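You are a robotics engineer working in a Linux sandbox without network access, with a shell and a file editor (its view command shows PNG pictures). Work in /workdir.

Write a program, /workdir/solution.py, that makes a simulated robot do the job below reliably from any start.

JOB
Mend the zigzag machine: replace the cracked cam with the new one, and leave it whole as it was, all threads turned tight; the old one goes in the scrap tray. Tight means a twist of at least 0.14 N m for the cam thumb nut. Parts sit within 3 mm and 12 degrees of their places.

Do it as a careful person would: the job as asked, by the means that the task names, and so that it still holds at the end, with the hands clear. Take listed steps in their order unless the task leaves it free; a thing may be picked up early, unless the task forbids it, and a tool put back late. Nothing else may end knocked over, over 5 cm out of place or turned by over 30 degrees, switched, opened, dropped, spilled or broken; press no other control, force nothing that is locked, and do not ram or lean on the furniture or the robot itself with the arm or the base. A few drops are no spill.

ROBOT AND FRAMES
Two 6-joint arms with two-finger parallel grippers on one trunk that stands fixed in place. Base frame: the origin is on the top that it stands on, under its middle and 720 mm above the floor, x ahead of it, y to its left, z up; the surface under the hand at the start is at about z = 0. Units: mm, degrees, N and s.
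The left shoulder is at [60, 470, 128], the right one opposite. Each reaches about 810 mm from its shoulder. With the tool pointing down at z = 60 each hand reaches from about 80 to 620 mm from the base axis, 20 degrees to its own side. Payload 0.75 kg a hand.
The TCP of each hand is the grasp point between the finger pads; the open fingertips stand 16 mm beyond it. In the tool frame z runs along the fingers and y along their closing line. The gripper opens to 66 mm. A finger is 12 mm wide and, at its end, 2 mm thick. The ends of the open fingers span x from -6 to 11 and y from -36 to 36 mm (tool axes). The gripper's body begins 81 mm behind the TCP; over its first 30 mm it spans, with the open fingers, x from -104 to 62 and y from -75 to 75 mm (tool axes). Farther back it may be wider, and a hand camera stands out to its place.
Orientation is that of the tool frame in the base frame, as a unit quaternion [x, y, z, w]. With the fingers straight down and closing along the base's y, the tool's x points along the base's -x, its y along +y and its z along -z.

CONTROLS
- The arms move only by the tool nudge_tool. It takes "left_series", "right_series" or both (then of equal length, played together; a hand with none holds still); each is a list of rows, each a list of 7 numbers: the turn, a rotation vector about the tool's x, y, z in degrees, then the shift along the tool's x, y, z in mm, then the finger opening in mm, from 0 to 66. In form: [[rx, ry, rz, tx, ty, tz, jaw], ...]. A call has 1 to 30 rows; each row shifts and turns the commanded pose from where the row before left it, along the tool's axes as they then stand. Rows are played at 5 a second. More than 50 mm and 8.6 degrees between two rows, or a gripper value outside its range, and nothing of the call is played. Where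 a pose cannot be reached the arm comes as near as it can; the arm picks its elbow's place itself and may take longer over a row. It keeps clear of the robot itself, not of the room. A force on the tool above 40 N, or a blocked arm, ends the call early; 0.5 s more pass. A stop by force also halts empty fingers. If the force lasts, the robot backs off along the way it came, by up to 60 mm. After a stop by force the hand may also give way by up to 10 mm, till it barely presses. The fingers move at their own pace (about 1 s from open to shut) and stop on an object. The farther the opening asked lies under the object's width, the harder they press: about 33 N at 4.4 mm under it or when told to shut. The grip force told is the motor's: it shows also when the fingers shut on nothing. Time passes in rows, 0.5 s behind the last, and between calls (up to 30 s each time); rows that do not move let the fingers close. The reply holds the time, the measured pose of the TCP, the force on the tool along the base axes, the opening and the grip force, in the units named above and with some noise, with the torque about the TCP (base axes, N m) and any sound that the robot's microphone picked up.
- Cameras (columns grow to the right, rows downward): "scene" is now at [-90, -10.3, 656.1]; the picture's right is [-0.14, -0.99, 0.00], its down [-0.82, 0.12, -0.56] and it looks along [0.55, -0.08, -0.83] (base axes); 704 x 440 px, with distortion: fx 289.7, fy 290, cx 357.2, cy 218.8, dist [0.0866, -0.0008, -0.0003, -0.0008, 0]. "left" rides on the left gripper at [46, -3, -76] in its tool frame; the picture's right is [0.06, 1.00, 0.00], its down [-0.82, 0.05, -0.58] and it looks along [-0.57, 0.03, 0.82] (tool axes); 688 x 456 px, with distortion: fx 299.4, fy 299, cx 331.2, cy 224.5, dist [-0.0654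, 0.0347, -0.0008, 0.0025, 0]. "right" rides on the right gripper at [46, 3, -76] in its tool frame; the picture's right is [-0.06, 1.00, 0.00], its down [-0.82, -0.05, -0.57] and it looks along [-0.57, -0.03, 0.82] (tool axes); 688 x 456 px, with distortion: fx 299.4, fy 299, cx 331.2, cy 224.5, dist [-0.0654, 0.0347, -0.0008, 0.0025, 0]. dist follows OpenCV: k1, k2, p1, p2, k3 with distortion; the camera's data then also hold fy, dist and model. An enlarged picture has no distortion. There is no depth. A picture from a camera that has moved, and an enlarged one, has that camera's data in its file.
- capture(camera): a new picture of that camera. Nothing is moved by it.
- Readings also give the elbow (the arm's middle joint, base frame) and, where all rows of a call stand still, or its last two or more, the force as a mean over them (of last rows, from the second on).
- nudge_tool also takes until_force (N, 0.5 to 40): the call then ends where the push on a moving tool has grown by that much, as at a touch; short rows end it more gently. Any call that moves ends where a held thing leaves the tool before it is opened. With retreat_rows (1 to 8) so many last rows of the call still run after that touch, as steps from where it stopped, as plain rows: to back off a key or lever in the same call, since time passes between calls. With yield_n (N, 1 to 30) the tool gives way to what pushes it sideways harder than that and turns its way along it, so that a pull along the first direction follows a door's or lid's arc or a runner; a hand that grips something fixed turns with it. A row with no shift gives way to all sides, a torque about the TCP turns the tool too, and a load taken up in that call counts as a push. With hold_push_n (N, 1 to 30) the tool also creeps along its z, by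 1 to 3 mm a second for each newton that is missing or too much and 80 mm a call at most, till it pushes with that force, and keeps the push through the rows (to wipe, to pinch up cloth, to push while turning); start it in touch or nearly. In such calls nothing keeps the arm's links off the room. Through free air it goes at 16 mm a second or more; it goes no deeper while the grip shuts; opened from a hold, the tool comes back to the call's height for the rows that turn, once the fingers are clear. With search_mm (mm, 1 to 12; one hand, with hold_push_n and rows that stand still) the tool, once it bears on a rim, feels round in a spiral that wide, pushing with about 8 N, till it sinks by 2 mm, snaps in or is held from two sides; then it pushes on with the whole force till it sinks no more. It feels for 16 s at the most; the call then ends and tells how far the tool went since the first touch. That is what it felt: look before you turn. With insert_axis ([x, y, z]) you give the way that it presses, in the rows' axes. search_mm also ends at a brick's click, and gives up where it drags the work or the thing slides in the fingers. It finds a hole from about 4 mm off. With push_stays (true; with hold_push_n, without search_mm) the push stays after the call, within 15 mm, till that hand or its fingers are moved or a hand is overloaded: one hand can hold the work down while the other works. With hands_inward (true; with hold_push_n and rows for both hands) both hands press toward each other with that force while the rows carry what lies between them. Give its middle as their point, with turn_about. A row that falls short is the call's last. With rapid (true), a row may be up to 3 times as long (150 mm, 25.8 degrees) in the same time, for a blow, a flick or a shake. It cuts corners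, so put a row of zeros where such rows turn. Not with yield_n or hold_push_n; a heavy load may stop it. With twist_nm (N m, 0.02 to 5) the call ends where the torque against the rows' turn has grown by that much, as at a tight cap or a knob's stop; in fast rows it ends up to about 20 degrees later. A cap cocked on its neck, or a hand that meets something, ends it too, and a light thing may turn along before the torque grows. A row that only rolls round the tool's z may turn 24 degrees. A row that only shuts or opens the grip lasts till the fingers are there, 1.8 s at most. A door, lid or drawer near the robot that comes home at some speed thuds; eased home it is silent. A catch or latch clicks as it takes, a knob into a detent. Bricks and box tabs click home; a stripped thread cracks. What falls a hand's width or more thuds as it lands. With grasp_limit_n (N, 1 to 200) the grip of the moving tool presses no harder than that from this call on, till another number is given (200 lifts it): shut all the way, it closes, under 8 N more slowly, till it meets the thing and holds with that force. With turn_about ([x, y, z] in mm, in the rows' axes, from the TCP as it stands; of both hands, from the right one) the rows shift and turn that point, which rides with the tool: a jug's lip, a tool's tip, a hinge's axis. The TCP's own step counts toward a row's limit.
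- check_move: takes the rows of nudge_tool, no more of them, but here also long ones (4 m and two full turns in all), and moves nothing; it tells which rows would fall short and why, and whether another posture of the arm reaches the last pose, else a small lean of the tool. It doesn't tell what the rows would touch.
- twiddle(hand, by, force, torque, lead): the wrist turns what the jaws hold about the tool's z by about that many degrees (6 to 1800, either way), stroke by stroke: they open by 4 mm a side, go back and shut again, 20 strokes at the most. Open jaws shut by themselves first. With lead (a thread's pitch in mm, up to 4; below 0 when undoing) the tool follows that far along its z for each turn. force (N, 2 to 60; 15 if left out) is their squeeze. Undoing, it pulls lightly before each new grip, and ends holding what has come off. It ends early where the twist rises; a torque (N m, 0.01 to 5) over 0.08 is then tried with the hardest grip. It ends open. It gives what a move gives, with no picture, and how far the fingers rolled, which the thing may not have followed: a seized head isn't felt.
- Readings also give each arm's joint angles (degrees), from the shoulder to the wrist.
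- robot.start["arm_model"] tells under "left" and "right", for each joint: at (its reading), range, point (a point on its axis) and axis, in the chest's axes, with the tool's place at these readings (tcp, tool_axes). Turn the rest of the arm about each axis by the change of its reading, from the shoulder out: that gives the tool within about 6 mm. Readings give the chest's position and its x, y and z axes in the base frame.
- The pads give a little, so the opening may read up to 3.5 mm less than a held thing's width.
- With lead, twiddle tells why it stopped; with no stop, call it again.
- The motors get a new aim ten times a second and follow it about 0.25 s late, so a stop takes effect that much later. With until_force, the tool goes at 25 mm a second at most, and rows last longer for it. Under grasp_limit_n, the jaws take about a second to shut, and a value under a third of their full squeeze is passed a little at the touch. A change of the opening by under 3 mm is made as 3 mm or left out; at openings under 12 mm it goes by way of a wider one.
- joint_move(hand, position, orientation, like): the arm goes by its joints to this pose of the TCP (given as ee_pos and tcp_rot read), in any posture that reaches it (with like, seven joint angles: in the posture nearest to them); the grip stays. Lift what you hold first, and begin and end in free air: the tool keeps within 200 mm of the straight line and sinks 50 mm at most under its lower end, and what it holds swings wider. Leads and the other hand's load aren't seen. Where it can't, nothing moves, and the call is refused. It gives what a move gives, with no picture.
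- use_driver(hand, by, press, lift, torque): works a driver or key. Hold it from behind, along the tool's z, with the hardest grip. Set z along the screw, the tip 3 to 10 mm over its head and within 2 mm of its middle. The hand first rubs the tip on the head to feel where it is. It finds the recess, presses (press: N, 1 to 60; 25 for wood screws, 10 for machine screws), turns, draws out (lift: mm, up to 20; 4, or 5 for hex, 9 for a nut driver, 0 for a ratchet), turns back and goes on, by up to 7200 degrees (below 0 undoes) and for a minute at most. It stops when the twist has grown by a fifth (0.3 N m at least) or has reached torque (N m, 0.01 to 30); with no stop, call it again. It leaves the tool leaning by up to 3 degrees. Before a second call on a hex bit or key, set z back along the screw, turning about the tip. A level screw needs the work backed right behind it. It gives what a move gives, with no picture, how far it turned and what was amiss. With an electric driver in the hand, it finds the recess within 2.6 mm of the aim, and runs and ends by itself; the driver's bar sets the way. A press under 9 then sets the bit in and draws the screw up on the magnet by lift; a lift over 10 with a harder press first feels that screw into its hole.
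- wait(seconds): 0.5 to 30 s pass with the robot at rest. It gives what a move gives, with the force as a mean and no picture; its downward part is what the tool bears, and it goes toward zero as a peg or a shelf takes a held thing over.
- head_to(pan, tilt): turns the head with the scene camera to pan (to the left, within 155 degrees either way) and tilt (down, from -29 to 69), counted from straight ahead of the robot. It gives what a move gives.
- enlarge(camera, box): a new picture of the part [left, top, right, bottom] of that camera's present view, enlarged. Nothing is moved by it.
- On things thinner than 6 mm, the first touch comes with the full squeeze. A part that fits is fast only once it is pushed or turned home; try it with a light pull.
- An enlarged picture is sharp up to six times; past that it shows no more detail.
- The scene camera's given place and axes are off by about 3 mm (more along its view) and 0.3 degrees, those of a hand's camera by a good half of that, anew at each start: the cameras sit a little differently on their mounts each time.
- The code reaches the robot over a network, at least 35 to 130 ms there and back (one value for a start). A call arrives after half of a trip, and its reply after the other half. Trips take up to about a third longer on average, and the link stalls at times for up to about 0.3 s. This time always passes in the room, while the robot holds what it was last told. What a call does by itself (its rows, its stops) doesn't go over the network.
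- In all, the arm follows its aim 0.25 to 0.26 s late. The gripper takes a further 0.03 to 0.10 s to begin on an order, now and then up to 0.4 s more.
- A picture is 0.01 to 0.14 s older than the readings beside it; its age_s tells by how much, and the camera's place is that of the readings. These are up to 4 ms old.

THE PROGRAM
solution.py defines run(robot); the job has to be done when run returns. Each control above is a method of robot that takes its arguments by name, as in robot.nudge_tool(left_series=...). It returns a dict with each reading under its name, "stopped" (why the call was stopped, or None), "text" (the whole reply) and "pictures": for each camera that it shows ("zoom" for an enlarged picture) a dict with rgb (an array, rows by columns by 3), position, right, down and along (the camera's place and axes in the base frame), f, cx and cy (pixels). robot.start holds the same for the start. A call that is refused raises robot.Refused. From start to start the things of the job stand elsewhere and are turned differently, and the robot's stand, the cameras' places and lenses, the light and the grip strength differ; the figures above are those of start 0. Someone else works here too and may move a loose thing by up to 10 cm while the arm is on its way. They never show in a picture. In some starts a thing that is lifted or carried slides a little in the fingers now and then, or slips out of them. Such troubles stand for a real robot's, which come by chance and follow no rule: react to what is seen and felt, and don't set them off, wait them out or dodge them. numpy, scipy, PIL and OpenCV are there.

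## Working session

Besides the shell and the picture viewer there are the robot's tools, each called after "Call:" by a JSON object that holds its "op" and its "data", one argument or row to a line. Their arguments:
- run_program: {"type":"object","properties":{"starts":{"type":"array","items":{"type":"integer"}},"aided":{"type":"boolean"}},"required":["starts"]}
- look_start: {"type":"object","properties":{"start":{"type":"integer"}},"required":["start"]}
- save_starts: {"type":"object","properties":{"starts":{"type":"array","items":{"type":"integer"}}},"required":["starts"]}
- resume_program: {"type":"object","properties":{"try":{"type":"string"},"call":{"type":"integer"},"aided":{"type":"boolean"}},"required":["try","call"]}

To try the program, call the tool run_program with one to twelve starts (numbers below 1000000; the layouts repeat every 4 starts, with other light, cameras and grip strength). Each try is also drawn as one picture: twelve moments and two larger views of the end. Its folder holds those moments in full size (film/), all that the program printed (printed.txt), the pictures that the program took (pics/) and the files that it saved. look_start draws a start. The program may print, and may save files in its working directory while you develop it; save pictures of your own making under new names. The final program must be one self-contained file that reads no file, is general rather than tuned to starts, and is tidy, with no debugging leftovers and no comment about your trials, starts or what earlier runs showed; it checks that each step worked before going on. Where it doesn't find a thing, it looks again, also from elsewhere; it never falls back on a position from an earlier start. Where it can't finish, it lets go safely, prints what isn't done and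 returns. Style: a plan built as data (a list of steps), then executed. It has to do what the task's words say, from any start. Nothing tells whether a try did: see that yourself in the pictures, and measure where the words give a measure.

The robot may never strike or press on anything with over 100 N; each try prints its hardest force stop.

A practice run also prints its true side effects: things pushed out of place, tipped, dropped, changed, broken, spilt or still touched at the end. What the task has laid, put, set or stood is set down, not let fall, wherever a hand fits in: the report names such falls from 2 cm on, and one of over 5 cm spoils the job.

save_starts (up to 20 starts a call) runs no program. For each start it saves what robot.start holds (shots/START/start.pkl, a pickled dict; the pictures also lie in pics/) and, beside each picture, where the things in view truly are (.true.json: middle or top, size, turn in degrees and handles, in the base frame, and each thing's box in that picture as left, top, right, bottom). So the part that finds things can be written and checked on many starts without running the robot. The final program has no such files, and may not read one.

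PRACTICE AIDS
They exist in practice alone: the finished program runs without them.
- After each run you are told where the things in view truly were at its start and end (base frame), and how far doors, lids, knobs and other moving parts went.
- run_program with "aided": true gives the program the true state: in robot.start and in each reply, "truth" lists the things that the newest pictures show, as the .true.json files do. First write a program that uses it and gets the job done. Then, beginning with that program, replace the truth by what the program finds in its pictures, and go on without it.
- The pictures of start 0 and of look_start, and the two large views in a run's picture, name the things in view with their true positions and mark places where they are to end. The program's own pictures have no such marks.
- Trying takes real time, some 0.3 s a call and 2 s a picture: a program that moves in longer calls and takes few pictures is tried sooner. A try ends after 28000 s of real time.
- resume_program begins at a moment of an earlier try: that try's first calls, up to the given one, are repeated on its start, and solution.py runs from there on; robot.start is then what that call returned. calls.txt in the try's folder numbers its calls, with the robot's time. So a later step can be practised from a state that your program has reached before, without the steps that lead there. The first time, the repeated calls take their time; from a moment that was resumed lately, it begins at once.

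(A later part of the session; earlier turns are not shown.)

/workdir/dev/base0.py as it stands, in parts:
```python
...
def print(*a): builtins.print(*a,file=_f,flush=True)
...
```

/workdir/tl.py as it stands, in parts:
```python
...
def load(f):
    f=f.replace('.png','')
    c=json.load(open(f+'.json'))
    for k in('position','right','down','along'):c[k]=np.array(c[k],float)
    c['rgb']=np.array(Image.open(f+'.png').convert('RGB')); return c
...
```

```bash
cd /workdir; cat src/d_vision.py; cat vt.py db.py
```

```text
# ---------------------------------------------------------------------------- fitting shapes to pictures

class View:
    """An undistorted picture; points are given in the camera's axes."""

    def __init__(self, picture):
        self.rgb = picture["rgb"].astype(np.float32)
        self.soft = cv2.GaussianBlur(self.rgb, (0, 0), 1.5)
        self.f, self.centre = picture["f"], np.array([picture["cx"], picture["cy"]])
        self.given = camera_pose(picture)
        self.hidden = np.zeros(self.rgb.shape[:2], np.uint8)

    def pixels(self, points):
        return self.f * points[..., :2] / np.maximum(points[..., 2:], 1) + self.centre

    def ray(self, pixel):
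        return np.r_[(pixel - self.centre) / self.f, 1]

    def hide(self, points, border=2.0):
        """Marks the convex hull of these points as hidden."""
        hull = cv2.convexHull(np.clip(self.pixels(points), -2e4, 2e4).astype(np.int32))
        cv2.fillConvexPoly(self.hidden, hull, 1)
        cv2.polylines(self.hidden, [hull], True, 1, int(2 * border) + 1)

    def shows(self, pixels):
        height, width = self.hidden.shape
        u, v = np.moveaxis(np.round(pixels).astype(int), -1, 0)
        inside = (u > 3) & (u < width - 4) & (v > 3) & (v < height - 4)
        return inside & (self.hidden[np.clip(v, 0, height - 1), np.clip(u, 0, width - 1)] == 0)


def camera_pose(picture):
    axes = np.array([picture[k] for k in ("right", "down", "along")], float).T
    return pose(picture["position"], Rotation.from_matrix(axes).as_matrix())


def colours(image, pixels):
    pixels = pixels.astype(np.float32)
    return cv2.remap(image, pixels[..., 0], pixels[..., 1], cv2.INTER_LINEAR, borderMode=cv2.BORDER_REPLICATE)


class Samples:
    """The edge points of a shape that face a camera, given the shape's pose in the camera's axes."""

    def __init__(self, shape, T):
        eye, rows = inverse(T)[:3, 3], []
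        for number, edges in enumerate(shape):
            points, shown = edges.seen_from(eye)
            same = np.tile([*edges.cue, edges.depth, edges.weight, number], (len(points), 1))
            rows.append(np.c_[points, edges.along, edges.out, same, np.arange(len(points))][shown])
        table = np.vstack(rows)
        self.points, self.along, self.out, self.cue = (table[:, k:k + 3] for k in (0, 3, 6, 9))
        self.depth, self.weight = table[:, 12], table[:, 13]
        self.group, self.number = table[:, 14].astype(int), table[:, 15].astype(int)


def contrast_score(view, samples, poses, spread):
    """For each pose, how well the colours on the two sides of the edges agree with the shape."""
    step = spread * samples.depth[:, None] * samples.out
    sides = [view.pixels(np.einsum("kij,nj->kni", poses[:, :3, :3], samples.points + sign * step) + poses[:, None, :3, 3])
             for sign in (-1, 1)]
    inner, outer = (colours(view.soft, side) for side in sides)
    contrast = ((inner - outer) * samples.cue).sum(-1) / (15 + (inner + outer).mean(-1) / 2)
    return (np.clip(contrast / .3, -.5, 1) * view.shows(sides[0]) * view.shows(sides[1])) @ samples.weight


def rough_pose(view, shape, T, covariance, random, count=2500):
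    """Cross-entropy search round T; gives the best step in the shape's own axes."""
    samples, weights = Samples(shape, T), np.linalg.inv(covariance)
    mean, scatter = np.zeros(6), 1.5 * covariance
    for spread in (1, 1, 1, .7, .7, .5, .4):
        steps = mean + random.standard_normal((count, 6)) @ np.linalg.cholesky(scatter).T
        poses = np.tile(np.eye(4), (count, 1, 1))
        poses[:, :3, :3], poses[:, :3, 3] = Rotation.from_rotvec(steps[:, 3:], degrees=True).as_matrix(), steps[:, :3]
        score = contrast_score(view, samples, T @ poses, spread) - .3 * ((steps @ weights) * steps).sum(1)
        best = steps[np.argsort(-score)[:40]]
        mean, scatter = best[:15].mean(0), 1.3 * np.cov(best.T) + .1 * scatter
    return mean


def nearest_edges(view, samples, T, reach):
    """Searches across each edge point: which show, which were found, and the offsets and normals."""
    at = view.pixels(transform(T, samples.points))
    along = unit(view.pixels(transform(T, samples.points + .1 * samples.along)) - at + 1e-9)
    normal = along[:, ::-1] * [1, -1]
    outward = view.pixels(transform(T, samples.points + .1 * samples.out)) - at
    normal *= np.where((outward * normal).sum(1) < 0, -1, 1)[:, None]
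    offsets = np.arange(-reach - 3, reach + 3.1, .5)
    line = at[:, None] + normal[:, None] * offsets[:, None]
    profile = np.mean([colours(view.rgb, line + k * along[:, None]) for k in (-1, 0, 1)], 0)
    slope = -2 * ndimage.gaussian_filter1d((profile * samples.cue[:, None]).sum(-1), 1.8, axis=1, order=1)
    peak = (slope >= np.roll(slope, 1, 1)) & (slope > np.roll(slope, -1, 1)) & (abs(offsets) <= reach)
    merit = peak * slope * np.exp(-.5 * (offsets / (.8 * reach)) ** 2)
    row, k = np.arange(len(at)), np.clip(merit.argmax(1), 1, len(offsets) - 2)
    a, b, c = slope[row, k - 1], slope[row, k], slope[row, k + 1]
    offset = offsets[k] + np.clip(.25 * (a - c) / np.minimum(a - 2 * b + c, -1e-6), -.5, .5)
    shown = view.shows(at + 2 * normal) & view.shows(at - 2 * normal) & (transform(T, samples.points)[:, 2] > 20)
    return shown, shown & peak[row, k] & (b > .8 + .015 * profile.mean((1, 2))), offset, normal


class Fit:
    """A shape's pose in the camera's axes, refined from a guess with a given covariance.

    step leads from the guess to the pose; information is what the picture alone tells of it;
    support is the share of the edge points in sight that lie on an edge.
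    """

    def __init__(self, view, shape, guess, covariance, step):
        weights = np.linalg.inv(covariance)
        for reach in (9, 6, 4, 3, 3, 2.5):
            T = guess @ from_vector(step)
            samples = Samples(shape, T)
            shown, found, offset, normal = nearest_edges(view, samples, T, reach)
            X = transform(T, samples.points)
            pull = (view.f / X[:, 2:] * np.c_[normal, -(normal * X[:, :2]).sum(1) / X[:, 2]]) @ T[:3, :3]
            J = np.c_[pull, np.radians(np.cross(samples.points, pull))]
            change = np.zeros(6)
            for _ in range(6):
                trust = found * samples.weight / (1 + ((offset - J @ change) / (reach / 3)) ** 2) ** 2
                self.information = J.T @ (J * trust[:, None])
                change = np.linalg.solve(self.information + weights, J.T @ (trust * offset) - weights @ step)
            step = to_vector(from_vector(step) @ from_vector(change))
        close = found & (abs(offset - J @ change) < 1.5)
        self.step, self.pose = step, guess @ from_vector(step)
        self.count = close.sum()
        self.support = (close @ samples.weight) / max(shown @ samples.weight, 1)
        self.shares = [close[samples.group == k].sum() / max(shown[samples.group == k].sum(), 1) for k in range(len(shape))]
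        self.merit = close @ samples.weight - .5 * step @ weights @ step


def fit_shape(view, shape, guess, covariance, tries=2):
    """The best fit from the guess itself and from searches round it."""
    random = np.random.default_rng(0)
    starts = [np.zeros(6)] + [rough_pose(view, shape, guess, covariance, random) for _ in range(tries)]
    return max((Fit(view, shape, guess, covariance, step) for step in starts), key=lambda fit: fit.merit)

from tl import *
import os
for f in('a_head','b_shapes','c_models','d_vision'):
    if os.path.exists(f'/workdir/src/{f}.py'): exec(open(f'/workdir/src/{f}.py').read())
def overlay(view,shape,T,s=1,crop=None):
    im=cv2.resize(view.rgb.astype('u1'),None,fx=s,fy=s,interpolation=cv2.INTER_CUBIC)
    S=Samples(shape,T); shown,found,off,n=nearest_edges(view,S,T,2.5); U=view.pixels(transform(T,S.points))
    for u,a,b,o in zip(U,shown,found,off):
        if abs(u).max()<3000: cv2.circle(im,tuple(int(v) for v in (u+.5)*s),1,(0,255,0) if b and abs(o)<1.5 else (255,0,255) if a else (90,90,0),-1)
    return im
def bundle(items,make,p0,sig,iters=3,verbose=True):
    """items: list of (view,guess,cov,T); make(p)->shape. Refines p and the poses."""
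    names=list(sig); p=dict(p0); Ts=[it[3] for it in items]
    for it in range(iters):
        A=np.diag([1/sig[k]**2 for k in names]); b=-A@np.array([p[k]-p0[k] for k in names]); res=[]
        shape=make(p); var=[make({**p,k:p[k]+.02}) for k in names]
        for i,(view,guess,cov,_) in enumerate(items):
            fit=Fit(view,shape,guess,cov,to_vector(inverse(guess)@Ts[i])); T=Ts[i]=fit.pose
            S=Samples(shape,T); shown,found,off,n=nearest_edges(view,S,T,3)
            X=transform(T,S.points); pull=(view.f/X[:,2:]*np.c_[n,-(n*X[:,:2]).sum(1)/X[:,2]])@T[:3,:3]
            J=np.c_[pull,np.radians(np.cross(S.points,pull))]; eye=inverse(T)[:3,3]; K=[]
            for v in var:
                pts=[e.seen_from(eye)[0] for e in v]; d=(np.array([pts[g][k] for g,k in zip(S.group,S.number)])-S.points)/.02
                d[abs(d).max(1)>5]=0; K.append((pull*d).sum(1))
            K=np.array(K).T; w=found*S.weight/(1+(off/1.2)**2)**2*4; Wi=np.linalg.inv(cov)
            H=np.linalg.inv(J.T@(J*w[:,None])+Wi); B=K.T@(J*w[:,None])
            A+=K.T@(K*w[:,None])-B@H@B.T; b+=K.T@(w*off)-B@H@(J.T@(w*off)-Wi@fit.step); res.append((fit.support,np.median(abs(off[found]))))
        d=np.linalg.solve(A,b)
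        for k,x in zip(names,d): p[k]+=float(x)
        if verbose and it==iters-1: print({k:(round(p[k],2),round(float(s),2)) for k,s in zip(names,np.sqrt(np.diag(np.linalg.inv(A))))},'support,res',np.mean(res,0),'min',np.min(res,0))
    return p,Ts
def undist(c):
    c=dict(c)
    if 'dist' in c:
        K=np.array([[c['f'],0,c['cx']],[0,c['fy'],c['cy']],[0,0,1]]); K2=K.copy(); K2[1,1]=c['f']
        c['rgb']=cv2.undistort(c['rgb'],K,np.array(c['dist'],float),None,K2)
    return c
def camcov(T,st,sr):
    "covariance, in the object's axes, of camera errors"
    J=derivative(lambda x:inverse(from_vector(x))@T,np.zeros(6)); return J@np.diag([st**2]*3+[sr**2]*3)@J.T
from vt import *
def deck(p):
    return [Edges(box(-p['dx'],p['dx'],p['dy0'],p['dy0']+276),p['dzb'],p['dz'],NOT_BLUE,8,(14,44),rounding=1.5,margin=3,weight=.6),
      Edges(box(p['bx0'],p['bx1'],p['by0'],p['by1']),p['z'],p['bz'],YELLOW,2,(3,16),rounding=.8,margin=.7),
      Edges(pointer(p['tx0'],p['tx1'],p['tw']),p['z'],p['z'],RED,2,(5,),margin=1.5),
      Edges(ring(p['hr'],corners=16),245,245,DARK,1.2)]
def hide(view,T,opening=66):
    view.hide(transform(T,solid(ring(23.5),201,225)));view.hide(transform(T,solid(box(8,32,62,182),196,212)))
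def fingers(w):
    return [np.array([(x,s*(w/2+y),z) for x,y,z in((-2,0,17),(8,0,17),(8.5,3.5,17),(16,30,-30),(25,70,-35),(-14,0,-60),(-14,70,-60))]) for s in(-1,1)]
MOUNT={'left':from_vector([46.52,-2.72,-75.93,-28.1,-26.44,83.62]),'right':from_vector([46.46,2.77,-76.1,-26.89,-28.53,90.2])}
if __name__=='__main__':
    p0=dict(dx=40.5,dy0=-85.5,dz=196,dzb=190,z=196,bx0=-17.5,bx1=-12.5,by0=41,by1=155,bz=200,tx0=-36,tx1=-26,tw=5,hr=3.4)
    items=[];nm=[]
    for run in('006_start0','006_start1'):
        fs=sorted(glob.glob(f'runs/{run}/pics/*zoom.png'))
        for k,f in enumerate(fs):
            if k in(0,4):continue
            v=View(load(f)); g=inverse(v.given)@upright(195,5)
            if k>4:
                h='left' if k<15 else 'right'
                for F in fingers(66): v.hide(transform(inverse(MOUNT[h]),F))
                cov=camcov(g,6,2.5)
            else: cov=camcov(g,3,.3)
            sh=deck(p0)+[Edges(ring(21.2,1.3,4),217,225,BLUE,4)]
            ft=fit_shape(v,sh,g,cov); hole=v.hidden.copy()
            hide(v,ft.pose); cv2.fillConvexPoly(v.hidden,cv2.convexHull(v.pixels(transform(ft.pose,solid(ring(7),245,245))).astype('i4')),0)
            e=upright(195,5)@inverse(ft.pose); 
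            print(f[5:],round(ft.support,2),np.round(ft.shares,2),e[:3,3]-v.given[:3,3],to_vector(e@inverse(v.given))[3:])
            if ft.support>.45: items.append((v,g,cov,ft.pose)); nm.append(f)
    p,Ts=bundle(items,deck,p0,{k:1.5 for k in p0},5)
    for f,it,T in zip(nm,items,Ts):
        e=upright(195,5)@inverse(T); v=it[0]
        if v.given[2,3]>600:print(f[5:],e[:3,3]-v.given[:3,3],to_vector(e@inverse(v.given))[3:])
    xs=[np.r_[(upright(195,5)@inverse(T))[:3,3]-it[0].given[:3,3],to_vector(upright(195,5)@inverse(T)@inverse(it[0].given))[3:]] for it,T in zip(items,Ts)]
    pickle.dump((nm,xs,p),open('ba0.pkl','wb'))
```

```bash
cd /workdir; cat dev/base0.py dev/kin.py dev/t2.py dev/t3.py; cat tl.py mont.py fb.py
```

```text
import numpy as np, pickle, cv2
from scipy.spatial.transform import Rotation as Rot
np.set_printoptions(precision=2,suppress=True,linewidth=200)
LOG=[]
import builtins
_f=open('log.txt','w')
def print(*a): builtins.print(*a,file=_f,flush=True)
def down(az,lean=0.0):
    """tool pointing down, its -x toward azimuth az, leaning outward by lean"""
    R0=np.array([[-1,0,0],[0,1,0],[0,0,-1.]])
    return Rot.from_euler('z',az,degrees=True).as_matrix()@Rot.from_euler('y',-lean,degrees=True).as_matrix()@R0
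class Rig:
    def __init__(s,robot):
        s.r=robot; s.st=dict(robot.start); s.cmd={h:s.pose(h) for h in('left','right')}; s.jaw={h:min(66,s.st[h+'_opening']) for h in s.cmd}
        LOG.append(('start',{},robot.start))
    def pose(s,h):
        return np.array(s.st[h+'_ee_pos'],float),Rot.from_quat(s.st[h+'_tcp_rot']).as_matrix()
    def call(s,name,**k):
        r=getattr(s.r,name)(**k); s.st.update(r); LOG.append((name,k,r)); return r
    def show(s,h,tag=''):
        p,R=s.pose(h); cp,cR=s.cmd[h]
        print(f"{len(LOG)-1:3d} {tag:10s} t={s.st['clock']:.1f} {h[0]} p={p} dp={p-cp} dR={Rot.from_matrix(R@cR.T).as_rotvec(degrees=True)} F={np.array(s.st[h+'_contact_force'])} T={np.array(s.st[h+'_torque'])} o={s.st[h+'_opening']} g={s.st[h+'_grasp_force']} stop={s.st['stopped']} pics={list(LOG[-1][2].get('pictures',{}))}")
    def rows(s,h,p,R,jaw,step=30,astep=8):
        p0,R0=s.cmd[h]; p=np.array(p,float)
        rv=Rot.from_matrix(R0.T@R).as_rotvec(degrees=True)
        n=int(max(1,np.ceil(np.linalg.norm(p-p0)/step),np.ceil(np.linalg.norm(rv)/astep)))
        out=[];Rc=R0
        for i in range(n):
            out.append([*map(float,rv/n),*map(float,Rc.T@(p-p0)/n),float(jaw)])
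            Rc=Rc@Rot.from_rotvec(rv/n,degrees=True).as_matrix()
        return out
    def move(s,h,p,R=None,jaw=None,step=30,astep=8,still=0,tag='move',**k):
        if R is None:R=s.cmd[h][1]
        if jaw is None: jaw=s.jaw[h]
        rows=s.rows(h,p,R,jaw,step,astep)+[[0,0,0,0,0,0,float(jaw)]]*still
        for i in range(0,len(rows),30):
            r=s.call('nudge_tool',**{h+'_series':rows[i:i+30]},**k)
        s.cmd[h]=(np.array(p,float),R); s.jaw[h]=jaw
        s.show(h,tag); return r
    def save(s):
        def strip(r):
            r=dict(r); r['pictures']={k:{a:b for a,b in v.items() if a!='rgb'} for k,v in r.get('pictures',{}).items()}; return r
        pickle.dump([(n,k,strip(r)) for n,k,r in LOG],open('log.pkl','wb'))
def proj(c,p):
    d=np.array(p)-c['position']; x=d@c['right']/(d@c['along']); y=d@c['down']/(d@c['along'])
    r=x*x+y*y; D=c.get('dist',[0,0]); k=1+D[0]*r+D[1]*r*r
    return c['f']*x*k+c['cx'],c['f']*y*k+c['cy']
def zoom(g,cam,c,p,w):
    u,v=proj(c,p); H,W=c['rgb'].shape[:2]; h=w*H/W
    u=np.clip(u,w,W-w); v=np.clip(v,h,H-h)
    return g.call('enlarge',camera=cam,box=[int(u-w),int(v-h),int(u+w),int(v+h)])['pictures']['zoom']
class Arm:
    """Serial chain from the arm model; joint angles in degrees (the six that move)."""
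    def __init__(s,model,chest_p,chest_R=np.eye(3)):
        s.idx=[i for i,a in enumerate(model['axis']) if np.linalg.norm(a)>0.5]
        s.at=np.array(model['at'])[s.idx]; s.rng=np.array(model['range'])[s.idx]
        s.pt=np.array(model['point'])[s.idx]+chest_p; s.ax=np.array(model['axis'])[s.idx]; s.ax/=np.linalg.norm(s.ax,axis=1)[:,None]
        s.p0=np.array(model['tcp'])+chest_p
        u,_,v=np.linalg.svd(np.array(model['tool_axes']).T); s.R0=u@v
    def fk(s,q,jac=False):
        R=np.eye(3);t=np.zeros(3);A=[];P=[]
        for a,p,d in zip(s.ax,s.pt,np.radians(q-s.at)):
            A.append(R@a);P.append(R@p+t)
            Ri=Rot.from_rotvec(a*d).as_matrix(); t=t+R@(p-Ri@p); R=R@Ri
        p=R@s.p0+t; Rt=R@s.R0
        if not jac: return p,Rt
        A=np.array(A);P=np.array(P)
        return p,Rt,np.vstack([np.cross(A,p-P).T*np.pi/180,A.T])
    def ik(s,p,R,q):
        q=np.array(q,float)
        for i in range(60):
            pp,RR,J=s.fk(q,True)
            e=np.r_[p-pp,Rot.from_matrix(R@RR.T).as_rotvec(degrees=True)]
            W=np.array([1,1,1,4,4,4.])
            Jw=J*W[:,None]
            dq=np.linalg.solve(Jw.T@Jw+1e-3*np.eye(6),Jw.T@(e*W))
            q+=dq*min(1,15/ (np.abs(dq).max()+1e-9))
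            if np.abs(dq).max()<1e-4:break
        return q
def settle(g,h,p,R,n=3,**k):
    g.move(h,p,R,**k)
    for i in range(n):
        q,Q=g.pose(h)
        g.move(h,g.cmd[h][0]+(np.array(p)-q)*0.7,Rot.from_rotvec(Rot.from_matrix(R@Q.T).as_rotvec()*0.7).as_matrix()@g.cmd[h][1],tag='fix')
def run(robot):
    g=Rig(robot)
    try:
        g.call('head_to',pan=5,tilt=55)
        g.move('left',[220,300,330],down(-45,10))
        R=down(-90,10)
        settle(g,'left',[195,60,300],R,jaw=45)
        c=g.call('capture',camera='left')['pictures']['left']
        g.move('left',g.cmd['left'][0]+[0,0,-20],step=5)
        g.move('left',g.cmd['left'][0]+[0,0,-12],step=3,until_force=12)
        c=g.call('capture',camera='left')['pictures']['left']
        c=g.call('capture',camera='scene')['pictures']['scene']
        zoom(g,'scene',c,[195,57,280],50)
        g.move('left',g.cmd['left'][0],jaw=0,still=5)
        c=g.call('capture',camera='left')['pictures']['left']
        g.move('left',g.cmd['left'][0]+[0,0,40],step=5)
        c=g.call('capture',camera='scene')['pictures']['scene']
        zoom(g,'scene',c,[195,57,280],120)
        g.move('left',g.cmd['left'][0]+[0,0,50],step=8)
        c=g.call('capture',camera='scene')['pictures']['scene']
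        zoom(g,'scene',c,[195,57,280],120)
        print([t for t in g.st['truth'] if 'cover' in t['name']])
        g.move('left',[250,230,365],step=15)
        g.move('left',[390,260,350],step=15)
        g.move('left',[390,260,110],step=15)
        print([t for t in g.st['truth'] if 'cover' in t['name']])
        g.move('left',[390,260,70],step=3,until_force=10)
        g.move('left',g.cmd['left'][0],jaw=45,still=4)
        g.move('left',[390,280,200],step=15)
        c=g.call('capture',camera='scene')['pictures']['scene']
        for t in g.st['truth']: print(t)
        zoom(g,'scene',c,[195,57,200],110)
        zoom(g,'scene',c,[195,10,220],40)
        zoom(g,'scene',c,[165,320,10],25)
    finally: g.save()
def settle(g,h,p,R,n=3,**k):
    g.move(h,p,R,**k)
    for i in range(n):
        q,Q=g.pose(h)
        g.move(h,g.cmd[h][0]+(np.array(p)-q)*0.7,Rot.from_rotvec(Rot.from_matrix(R@Q.T).as_rotvec()*0.7).as_matrix()@g.cmd[h][1],tag='fix')
def run(robot):
    g=Rig(robot)
    try:
        g.call('head_to',pan=5,tilt=55)
        c=g.call('capture',camera='scene')['pictures']['scene']
        zoom(g,'scene',c,[195,57,200],110)
        g.move('left',[220,300,330],down(-45,10))
        R=down(-90,10)
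        settle(g,'left',[195,60,300],R,jaw=55)
        c=g.call('capture',camera='left')['pictures']['left']
        g.move('left',g.cmd['left'][0]+[0,0,-20],step=5)
        g.move('left',g.cmd['left'][0]+[0,0,-16],step=3,until_force=12)
        g.move('left',g.cmd['left'][0],jaw=0,still=5)
        g.move('left',g.cmd['left'][0]+[0,0,95],step=6)
        g.move('left',[250,230,365],step=15)
        g.move('left',[390,260,350],step=15)
        g.move('left',[390,260,110],step=15)
        g.move('left',[390,260,68],step=3,until_force=10)
        g.move('left',g.cmd['left'][0],jaw=45,still=4)
        g.move('left',[390,280,330],step=15)
        c=g.call('capture',camera='scene')['pictures']['scene']
        zoom(g,'scene',c,[195,57,200],110)
        zoom(g,'scene',c,[195,-30,200],50)
        zoom(g,'scene',c,[195,140,200],50)
        zoom(g,'scene',c,[195,5,220],30)
        for h,s in(('left',1),('right',-1)):
            if h=='right':
                g.move('left',[300,350,340],down(-30,0))
                g.move('right',[220,-300,340],down(45,10))
            for p,az,lean in [((195,120,320),-70,0),((195,60,300),-74,0),((195,5,285),-74,10),((195,5,285),-74,10),((195,15,290),-90,0),((180,20,290),-110,10),((210,20,290),-40,10),((195,60,300),-74,0),((195,5,285),-74,25)]:
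                g.move(h,[p[0],5+s*(p[1]-5),p[2]],down(s*az,lean),jaw=66)
                g.call('enlarge',camera=h,box=[0,0,688,456])
            g.call('capture',camera=h)
            g.call('enlarge',camera=h,box=[230,50,430,200])
            g.move(h,[220,s*250,340],down(-s*50,10))
    finally: g.save()
import numpy as np, json, cv2, glob, pickle
from PIL import Image, ImageDraw
from scipy.spatial.transform import Rotation as Rot
np.set_printoptions(precision=2,suppress=True,linewidth=200)
def load(f):
    f=f.replace('.png','')
    c=json.load(open(f+'.json'))
    for k in('position','right','down','along'):c[k]=np.array(c[k],float)
    c['rgb']=np.array(Image.open(f+'.png').convert('RGB')); return c
def projP(c,P):
    d=P-c['position']; z=d@c['along']; x=d@c['right']/z; y=d@c['down']/z
    D=c.get('dist')
    if D is not None:
        r=x*x+y*y;k=1+D[0]*r+D[1]*r*r
        x,y=x*k+2*D[2]*x*y+D[3]*(r+2*x*x),y*k+D[2]*(r+2*y*y)+2*D[3]*x*y
    return np.stack([c['f']*x+c['cx'],c.get('fy',c['f'])*y+c['cy']],-1)
def ortho(c,z,x0,x1,y0,y1,s=4,grid=10):
    # image up = +x, right = -y
    xs=x1-(np.arange(int((x1-x0)*s))+.5)/s; ys=y1-(np.arange(int((y1-y0)*s))+.5)/s
    X,Y=np.meshgrid(xs,ys,indexing='ij'); uv=projP(c,np.stack([X,Y,0*X+z],-1)).astype(np.float32)
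    im=Image.fromarray(cv2.remap(c['rgb'],uv[...,0],uv[...,1],cv2.INTER_CUBIC)); d=ImageDraw.Draw(im)
    if grid:
        for x in np.arange(np.ceil(x0/grid)*grid,x1,grid):
            v=(x1-x)*s; d.text((0,v-5),str(int(x)),fill=(255,255,0))
            for y in np.arange(np.ceil(y0/grid)*grid,y1,grid):
                u=(y1-y)*s; d.line([u-2,v,u+2,v],fill=(255,255,0)); d.line([u,v-2,u,v+2],fill=(255,255,0))
        for y in np.arange(np.ceil(y0/grid)*grid,y1,grid):
            d.text(((y1-y)*s-8,0),str(int(y)),fill=(255,255,0))
    return im
def stack(ims,out,cols=1):
    ims=[Image.fromarray(i) if isinstance(i,np.ndarray) else i for i in ims]
    W=max(i.size[0] for i in ims);H=max(i.size[1] for i in ims); rows=(len(ims)+cols-1)//cols
    m=Image.new('RGB',(W*cols,H*rows))
    for i,im in enumerate(ims): m.paste(im,((i%cols)*W,(i//cols)*H))
    m.save(out)
import sys
from PIL import Image, ImageDraw
def mont(files,out,cols=2,scale=1.0,label=True):
    ims=[Image.open(f).convert('RGB') for f in files]
    W=int(max(i.size[0] for i in ims)*scale);H=int(max(i.size[1] for i in ims)*scale)
    rows=(len(ims)+cols-1)//cols
    m=Image.new('RGB',(W*cols,H*rows))
    for i,im in enumerate(ims):
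        im=im.resize((int(im.size[0]*scale),int(im.size[1]*scale)),Image.LANCZOS)
        if label: ImageDraw.Draw(im).text((3,3),'/'.join(files[i].split('/')[-3:]).replace('/pics',''),fill=(255,255,0))
        m.paste(im,((i%cols)*W,(i//cols)*H))
    m.save(out)
if __name__=='__main__':
    mont(sys.argv[4:],sys.argv[1],int(sys.argv[2]),float(sys.argv[3]))
from vt import *
def make(p,w=66):
    L=[]
    for s in(-1,1):
        y=s*(w/2+p['dy'])
        L+=[((p['xa']+1,y,p['za']),(p['xb']-1,y,p['zb']),(0,0,1)),((p['x1'],y,13),(p['x2'],y,-25),(-1,0,0)),((p['x3'],y+s*5.5,13),(p['x4'],y+s*23,-20),(1,0,0))]
    return [Lines(L,DARK,3,12)]
p0=dict(xa=-1.5,xb=8,za=17,zb=17,x1=-2,x2=-7,x3=8.3,x4=14,dy=0)
items=[];M={}
for h in('left','right'):
    Ms=[]
    for s in range(20):
        st=pickle.load(open(f'shots/{s}/start.pkl','rb')); m=st['arm_model'][h]
        Ms.append(to_vector(inverse(pose(np.array(m['tcp'])+[0,0,128],Rotation.from_matrix(np.array(m['tool_axes']).T).as_matrix()))@camera_pose(st['pictures'][h])))
    print(h,np.mean(Ms,0),np.std(Ms,0)); M[h]=from_vector(np.mean(Ms,0))
    for s in range(20):
        st=pickle.load(open(f'shots/{s}/start.pkl','rb')); v=View(undist(st['pictures'][h])); g=inverse(M[h]); cov=camcov(g,1.5,.2)
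        f=fit_shape(v,make(p0),g,cov,1); items.append((v,g,cov,f.pose))
p,Ts=bundle(items,make,p0,{k:3 for k in p0 if k!='dy'},6)
E=np.array([to_vector(it[1]@inverse(T)) for it,T in zip(items,Ts)]); print(E[:20].mean(0),E[20:].mean(0),E.std(0)); print(E[:6])
stack([overlay(items[i][0],make(p),Ts[i],1)[120:330,80:600] for i in(0,4,20,21)],'pics/m.png',2)
```

```bash
cd /workdir; ls runs/006_start0 runs/006_start0/pics | head -120; cat shots/0/pics/000_scene.true.json | head -100; ls shots/0 shots/0/pics
```

```text
runs/006_start0:
calls.txt
film
film.png
log.pkl
pics
printed.txt
solution.py

runs/006_start0/pics:
000_left.json
000_left.png
000_right.json
000_right.png
000_scene.json
000_scene.png
002_scene.json
002_scene.png
003_zoom.json
003_zoom.png
010_left.json
010_left.png
025_scene.json
025_scene.png
026_zoom.json
026_zoom.png
027_zoom.json
027_zoom.png
028_zoom.json
028_zoom.png
029_zoom.json
029_zoom.png
031_zoom.json
031_zoom.png
033_zoom.json
033_zoom.png
035_zoom.json
035_zoom.png
038_zoom.json
038_zoom.png
040_zoom.json
040_zoom.png
042_zoom.json
042_zoom.png
044_zoom.json
044_zoom.png
047_zoom.json
047_zoom.png
049_zoom.json
049_zoom.png
050_left.json
050_left.png
051_zoom.json
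051_zoom.png
057_zoom.json
057_zoom.png
060_zoom.json
060_zoom.png
062_zoom.json
062_zoom.png
064_zoom.json
064_zoom.png
066_zoom.json
066_zoom.png
068_zoom.json
068_zoom.png
071_zoom.json
071_zoom.png
073_zoom.json
073_zoom.png
075_zoom.json
075_zoom.png
076_right.json
076_right.png
077_zoom.json
077_zoom.png
{"time_s": 0.0, "things": [{"name": "new cam", "centre": [165.0, 320.0, 8.0], "size": [45.0, 45.0, 16.0], "yaw": -65.0, "tilt": 0, "foot_top_z": [0.0, 16.0], "box": [182, 292, 207, 315]}, {"name": "top cover", "centre": [195.0, 57.0, 230.0], "size": [285.0, 90.0, 80.0], "yaw": -90.0, "tilt": 0, "foot_top_z": [190.0, 270.0], "box": [205, 188, 381, 266]}, {"name": "scrap tray", "top": [145.0, -260.0, 4.0], "size": [108.0, 88.0], "yaw": -90.0}, {"name": "leaflet", "centre": [411.0, -307.0, 133.0], "size": [420.0, 193.0, 265.0], "yaw": -86.0, "tilt": 0, "foot_top_z": [0.0, 265.0], "box": [358, 77, 546, 225]}, {"name": "fabric bolt", "centre": [360.0, -800.0, 203.0], "size": [190.0, 300.0, 45.0], "yaw": -91.0, "tilt": 0, "foot_top_z": [180.0, 225.0], "box": [600, 63, 741, 181]}, {"name": "scrap tray", "centre": [145.0, -260.0, 13.0], "size": [120.0, 100.0, 25.0], "yaw": -90.0, "tilt": 0, "foot_top_z": [0.0, 25.0], "box": [420, 251, 484, 300]}]}shots/0:
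pics
start.pkl

shots/0/pics:
000_left.json
000_left.png
000_left.true.json
000_right.json
000_right.png
000_right.true.json
000_scene.json
000_scene.png
000_scene.true.json
```

View /workdir/start0/pics/000_scene.png

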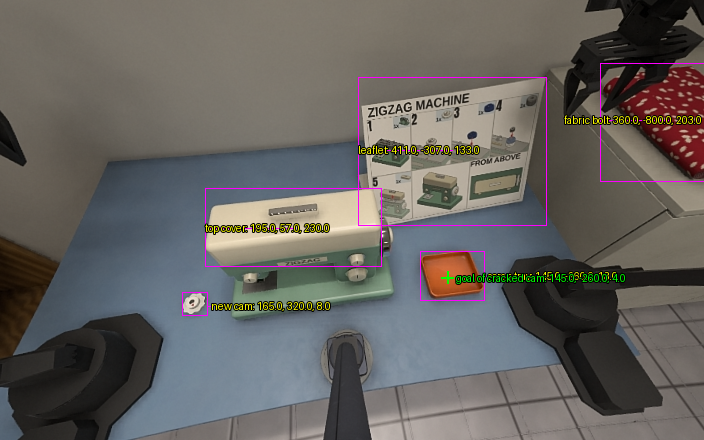

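```bash
cd /workdir; P=runs/006_start0/pics; python3 mont.py pics/m.png 2 1 $P/003_zoom.png $P/026_zoom.png $P/029_zoom.png $P/010_left.png $P/035_zoom.png $P/051_zoom.png
```

```text
(no output)
```

View /workdir/pics/m.png

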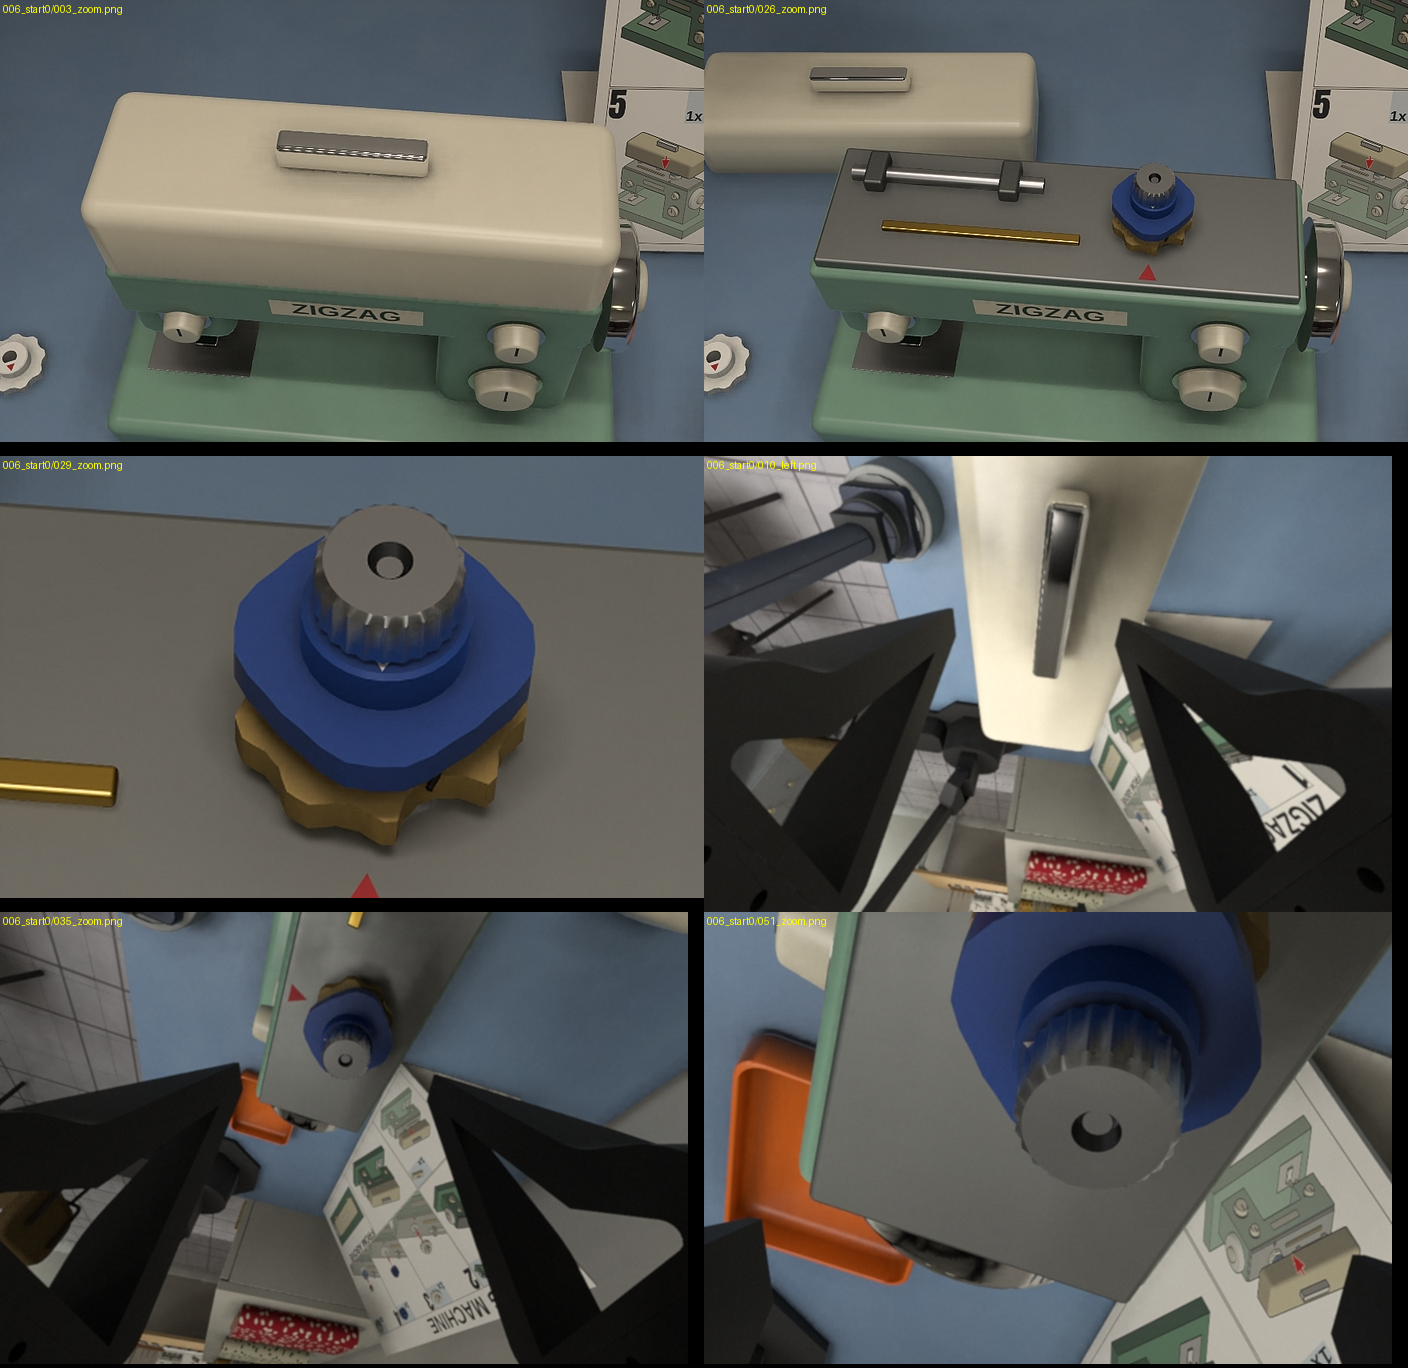

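```bash
cd /workdir; cat dev/t4.py; cat an1.py an3.py; python3 - <<'E'
import pickle
L=pickle.load(open('runs/007_start2/log.pkl','rb'))
print(len(L)); print(L[0][2].keys()); print(L[0][2]['arm_model']['left']); print(L[10][2]['text'])
E
```

```text
def run(robot):
    g=Rig(robot); h='left'
    arm=Arm(robot.start['arm_model'][h],np.array([0,0,128.]))
    def q_read():
        q=np.array(g.st[h+'_joint angles'])[arm.idx]
        p,R=g.pose(h); pp,RR,J=arm.fk(q,True)
        e=np.r_[(p-pp)/.08,Rot.from_matrix(R@RR.T).as_rotvec(degrees=True)/.04]
        A=np.vstack([J/np.array([.08]*3+[.04]*3)[:,None],np.eye(6)/.03])
        return q+np.linalg.lstsq(A,np.r_[e,np.zeros(6)],rcond=None)[0]
    try:
        g.move('left',[220,300,340],down(-45,10))
        p,R=np.array([195,15,320.]),down(-74,15)
        r=g.call('joint_move',hand=h,position=list(p),orientation=list(Rot.from_matrix(R).as_quat())); g.cmd[h]=(p,R); g.show(h); print(r['text'])
        qc=arm.ik(p,R,q_read())
        print('err',q_read()-qc)
        for t in(1,2,5,10,20):
            g.call('wait',seconds=t); print('wait',t,q_read()-qc,g.st[h+'_ee_pos'],g.st[h+'_contact_force'])
        sg=np.array([1,-1,1,1,1,1.])
        for d in [.3]*6+[-.3]*10+[.3]*8+[-1.5,1.5,-2,.1,.1,.1,2,.1,.1,.1,.1,-.1]:
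            qc=qc+d*sg; p,R=arm.fk(qc); q0=q_read()
            rows=g.rows(h,p,R,66); g.call('nudge_tool',left_series=rows+[[0,0,0,0,0,0,66]]); g.cmd[h]=(p,R)
            print('%5.2f'%d,'dq',(q_read()-q0)*sg,'err',(q_read()-qc)*sg)
        for t in(1,2,5,10,20):
            g.call('wait',seconds=t); print('wait',t,(q_read()-qc)*sg,g.st[h+'_ee_pos'],g.st[h+'_contact_force'])
    finally: g.save()
import sys
exec(open('dev/base0.py').read()); exec(open('dev/kin.py').read())
L=pickle.load(open(sys.argv[1]+'/log.pkl','rb')); h=sys.argv[2] if len(sys.argv)>2 else 'left'
st=L[0][2]; arm=Arm(st['arm_model'][h],np.array([0,0,128.]))
p=np.array(st[h+'_ee_pos']);R=Rot.from_quat(st[h+'_tcp_rot']).as_matrix(); qp=arm.at
for i,(n,k,r) in enumerate(L):
    if n!='nudge_tool' or h+'_series' not in k: continue
    for row in k[h+'_series']:
        p=p+R@np.array(row[3:6]); R=R@Rot.from_rotvec(row[:3],degrees=True).as_matrix()
    qr=np.array(r[h+'_joint angles'])[arm.idx]
    qi=arm.ik(np.array(r[h+'_ee_pos']),Rot.from_quat(r[h+'_tcp_rot']).as_matrix(),qr)
    qc=arm.ik(p,R,qr)
    J=arm.fk(qi,True)[2].copy(); J[:3]*=180/np.pi/1000
    tau=J.T@np.r_[r[h+'_contact_force'],r[h+'_torque']]
    print(i,'q',np.round(qr,0),'dcmd',np.round(qc-qp,1),'err',qi-qc,'tau',np.round(tau,1))
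    qp=qc
from tl import *
def toolcam(st,h):
    c=dict(st['pictures'][h]); m=st['arm_model'][h]; R=np.array(m['tool_axes']).T; p=np.array(st[h+'_ee_pos'])
    c['position']=R.T@(c['position']-p)
    for k in('right','down','along'): c[k]=R.T@c[k]
    return c
ims=[]
for s in range(20):
    st=pickle.load(open(f'shots/{s}/start.pkl','rb'))
    for h in('left','right'):
        c=toolcam(st,h)
        if s<5: print(s,h,c['position'],c['right'],c['along'],c['f'],c['cx'],c['cy'],c['dist'][:2])
    ims.append(cv2.resize(st['pictures']['left']['rgb'],None,fx=.4,fy=.4,interpolation=cv2.INTER_AREA))
stack(ims,'pics/m.png',5)
# mean finger picture on plane y=+-33 in tool frame
out=[]
for h in('left','right'):
  for sg in(-1,1):
    acc=0
    for s in range(20):
        st=pickle.load(open(f'shots/{s}/start.pkl','rb')); c=toolcam(st,h)
        Z,X=np.meshgrid(25-np.arange(400)/8,-15+np.arange(320)/8,indexing='ij')
        uv=projP(c,np.stack([X,0*X+sg*33,Z],-1)).astype('f4'); acc=acc+cv2.remap(c['rgb'],uv[...,0],uv[...,1],cv2.INTER_CUBIC)/20
    im=Image.fromarray((255*(acc/255)**.6).astype('u1')); d=ImageDraw.Draw(im)
    for x in range(-15,25,5):
        for z in range(-25,25,5): d.ellipse([(x+15)*8-1,(25-z)*8-1,(x+15)*8+1,(25-z)*8+1],fill=(255,0,0) if x==0 or z==0 else (255,255,0))
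    out.append(im)
stack(out,'pics/m2.png',4)
49
dict_keys(['stopped', 'text', 'clock', 'left_ee_pos', 'left_tcp_rot', 'left_contact_force', 'left_torque', 'left_opening', 'left_grasp_force', 'left_joint angles', 'left_elbow', 'right_ee_pos', 'right_tcp_rot', 'right_contact_force', 'right_torque', 'right_opening', 'right_grasp_force', 'right_joint angles', 'right_elbow', 'chest position', 'chest axes', 'head pan, tilt', 'pictures', 'arm_model'])
{'at': [0.09, -19.02, 0.01, 91.1, -0.1, 109.0, 0.19], 'range': [[-175.0, 175.0], [-104.0, 70.0], [0.0, 0.0], [2.0, 178.0], [-175.0, 175.0], [-105.0, 126.0], [-175.0, 175.0]], 'point': [[60.0, 470.0, -48.0], [60.0, 470.0, 0.0], [60.0, 470.0, 0.0], [18.5, 470.1, 303.1], [208.8, 469.8, 364.6], [304.0, 469.6, 395.4], [302.0, 469.8, 290.6]], 'axis': [[0.0, 0.0, -1.0], [0.0015, 1.0, 0.0], [0.0, 0.0, 0.0], [0.0015, 1.0, 0.0], [-0.9515, 0.0014, -0.3077], [0.0009, 1.0, 0.0017], [0.0188, -0.0017, 0.9998]], 'slides': [False, False, False, False, False, False, False], 'tcp': [300.3, 470.0, 195.7], 'tool_axes': [[-0.9998, -0.0033, 0.018], [-0.0032, 1.0, 0.0018], [-0.018, 0.0017, -0.9998]]}
clock: 48.1
left_ee_pos: [186.5, 15.0, 306.5]
left_tcp_rot: [0.6, 0.793, -0.069, 0.08]
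left_contact_force: [4.0, -13.5, 7.6]
left_torque: [0.05, -0.08, -0.04]
left_opening: 66.1
left_grasp_force: 0.0
left_joint angles: [74.1, 18.2, 0.0, 50.9, 0.8, 98.8, 0.1]
left_elbow: [101.0, 325.9, 394.0]
right_ee_pos: [300.6, -470.3, 324.6]
right_tcp_rot: [-0.002, 1.0, 0.0, -0.007]
right_contact_force: [-0.4, 0.7, -0.1]
right_torque: [0.0, 0.01, 0.06]
right_opening: 66.1
right_grasp_force: 0.1
right_joint angles: [-0.1, -19.1, 0.0, 91.0, 0.0, 108.9, -0.3]
right_elbow: [18.0, -470.1, 431.0]
left joints allow a turn about the tool's z of: [170.0, -170.0]
chest position: [0.1, -0.2, 128.1]
chest axes: [[1.0, 0.0, 0.0], [0.0, 1.0, 0.0], [0.0, 0.0, 1.0]]
head pan, tilt: [3.4, 67.1]
```

```bash
cd /workdir; python3 an1.py runs/006_start0 | cut -c1-200 | head -70; cat runs/007_start2/log.txt | head -60
```

```text
  1 move       t=2.0 l p=[218.2 303.1 337.9] dp=[-1.8  3.1 -2.1] dR=[ 0.79 -0.01 -0.  ] F=[-0.9  2.9 -2.4] T=[ 0.07  0.09 -0.11] o=66.1 g=0.2 stop=None pics=[]
  2            t=3.7 l p=[196.2  15.5 310.6] dp=[ 1.2  0.5 -9.4] dR=[1.62 0.58 0.36] F=[-3.7 13.8 -9.4] T=[-0.09 -0.04  0.07] o=66.1 g=0.0 stop=None pics=[]
clock: 3.7
left_ee_pos: [196.2, 15.5, 310.6]
left_tcp_rot: [0.595, 0.795, -0.07, 0.092]
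left_contact_force: [-3.7, 13.8, -9.4]
left_torque: [-0.09, -0.04, 0.07]
left_opening: 66.1
left_grasp_force: 0.0
left_joint angles: [73.2, 18.1, 0.0, 50.4, 0.1, 98.3, -0.3]
left_elbow: [102.9, 326.9, 395.1]
right_ee_pos: [300.4, -470.4, 324.5]
right_tcp_rot: [-0.002, 1.0, 0.0, -0.008]
right_contact_force: [-0.3, -0.6, 0.9]
right_torque: [-0.06, 0.11, -0.01]
right_opening: 66.1
right_grasp_force: 0.0
right_joint angles: [0.0, -19.0, 0.0, 91.0, 0.0, 109.0, -0.3]
right_elbow: [18.0, -470.1, 431.0]
chest position: [0.1, -0.2, 128.1]
chest axes: [[1.0, 0.0, 0.0], [0.0, 1.0, 0.0], [0.0, 0.0, 1.0]]
head pan, tilt: [3.4, 67.1]
err [-0.15  0.69  0.59 -0.01  0.45  0.27]
wait 1 [-0.13  0.72  0.43 -0.03  0.45  0.28] [196.2, 15.2, 311.1] [-2.6, 12.6, -7.7]
wait 2 [-0.12  0.76  0.33 -0.02  0.45  0.22] [196.2, 14.8, 311.4] [-2.5, 9.8, -6.8]
wait 5 [-0.1   0.81  0.21 -0.03  0.45  0.22] [196.1, 14.5, 311.7] [-2.3, 7.7, -5.9]
wait 10 [-0.1   0.91 -0.   -0.    0.53  0.23] [196.1, 14.1, 312.0] [-1.5, 4.9, -2.8]
wait 20 [-0.02  1.   -0.03 -0.08  0.53  0.19] [195.9, 13.6, 311.5] [-0.7, 2.2, -1.1]
 0.30 dq [ 0.25 -0.01  0.49  0.26 -0.21  0.09] err [-0.07 -1.31  0.16 -0.12  0.02 -0.02]
 0.30 dq [0.19 0.17 0.66 0.17 0.13 0.3 ] err [-0.18 -1.44  0.52 -0.25 -0.15 -0.03]
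 0.30 dq [ 0.3   0.05 -0.02  0.3   0.52  0.11] err [-0.19 -1.69  0.2  -0.25  0.07 -0.22]
 0.30 dq [0.39 0.36 0.31 0.39 0.28 0.5 ] err [-0.1  -1.63  0.21 -0.16  0.04 -0.02]
 0.30 dq [0.18 0.29 0.39 0.21 0.28 0.24] err [-0.22 -1.64  0.3  -0.25  0.02 -0.08]
 0.30 dq [0.41 0.59 0.71 0.28 0.21 0.15] err [-0.11 -1.35  0.71 -0.27 -0.06 -0.23]
-0.30 dq [ 0.01  0.01 -0.    0.   -0.52  0.03] err [ 0.2  -1.04  1.01  0.03 -0.28  0.1 ]
-0.30 dq [-0.2   0.01 -0.3  -0.44 -0.18 -0.2 ] err [ 0.31 -0.73  1.01 -0.11 -0.16  0.2 ]
-0.30 dq [-0.29 -0.15 -0.73 -0.05  0.3  -0.12] err [ 0.32 -0.58  0.58  0.14  0.45  0.39]
-0.30 dq [-0.32 -0.56 -0.67 -0.38 -0.01 -0.49] err [ 0.3  -0.84  0.21  0.06  0.74  0.19]
-0.30 dq [-0.11 -0.   -0.01 -0.52 -0.79 -0.12] err [ 0.49 -0.54  0.5  -0.16  0.25  0.37]
-0.30 dq [-0.58 -0.34 -0.24 -0.   -0.23 -0.41] err [ 0.21 -0.59  0.56  0.14  0.32  0.26]
-0.30 dq [-0.2  -0.22 -0.17 -0.4  -0.09 -0.49] err [ 0.31 -0.51  0.69  0.03  0.53  0.07]
-0.30 dq [-0.33 -0.1  -0.06 -0.31 -0.95 -0.15] err [ 0.27 -0.31  0.93  0.03 -0.12  0.22]
-0.30 dq [-0.56 -0.34 -0.18 -0.03 -0.01 -0.3 ] err [ 0.01 -0.35  1.04  0.3   0.17  0.22]
-0.30 dq [-0.13 -0.52 -0.54 -0.38 -0.15 -0.31] err [ 0.18 -0.57  0.8   0.22  0.32  0.21]
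 0.30 dq [ 0.   -0.05 -0.12 -0.16 -0.08 -0.01] err [-0.12 -0.92  0.38 -0.24 -0.06 -0.1 ]
 0.30 dq [0.3  0.02 0.11 0.28 0.49 0.39] err [-0.12 -1.2   0.19 -0.25  0.13 -0.01]
 0.30 dq [ 0.27 -0.01  0.2   0.29  0.19  0.28] err [-0.15 -1.51  0.09 -0.27  0.02 -0.04]
 0.30 dq [0.26 0.1  0.3  0.33 0.41 0.22] err [-0.19 -1.71  0.1  -0.23  0.13 -0.11]
 0.30 dq [0.2  0.46 0.43 0.3  0.51 0.2 ] err [-0.29 -1.55  0.23 -0.23  0.34 -0.22]
 0.30 dq [ 0.27  0.29  0.36  0.26 -0.03  0.13] err [-0.32 -1.55  0.28 -0.27  0.02 -0.39]
 0.30 dq [0.44 0.13 0.09 0.11 0.38 0.58] err [-0.18 -1.72  0.07 -0.46  0.1  -0.11]
 0.30 dq [0.04 0.51 0.7  0.89 0.22 0.2 ] err [-0.43 -1.51  0.47  0.13  0.02 -0.22]
-1.50 dq [-0.68 -0.11 -0.36 -1.67 -1.68 -0.88] err [ 0.39 -0.12  1.61 -0.04 -0.16  0.41]
 1.50 dq [0.96 0.25 0.53 1.3  1.25 0.98] err [-0.15 -1.38  0.63 -0.25 -0.41 -0.11]
-2.00 dq [-1.7  -0.93 -1.32 -1.63 -1.56 -1.47] err [ 0.15 -0.31  1.31  0.13  0.03  0.41]
 0.10 dq [ 0.01 -0.01 -0.03 -0.1  -0.   -0.01] err [ 0.06 -0.41  1.18 -0.07 -0.08  0.31]
 0.10 dq [-0.01  0.02  0.03  0.04 -0.18 -0.02] err [-0.05 -0.49  1.11 -0.13 -0.36  0.19]
 0.10 dq [ 0.03 -0.04 -0.2   0.17  0.68  0.01] err [-0.12 -0.63  0.81 -0.06  0.22  0.1 ]
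 2.00 dq [2.21 0.89 1.2  1.6  1.91 1.73] err [ 0.09 -1.74  0.01 -0.46  0.13 -0.17]
 0.10 dq [-0.01  0.32  0.34  0.31 -0.03 -0.03] err [-0.01 -1.52  0.25 -0.25 -0.   -0.3 ]
```

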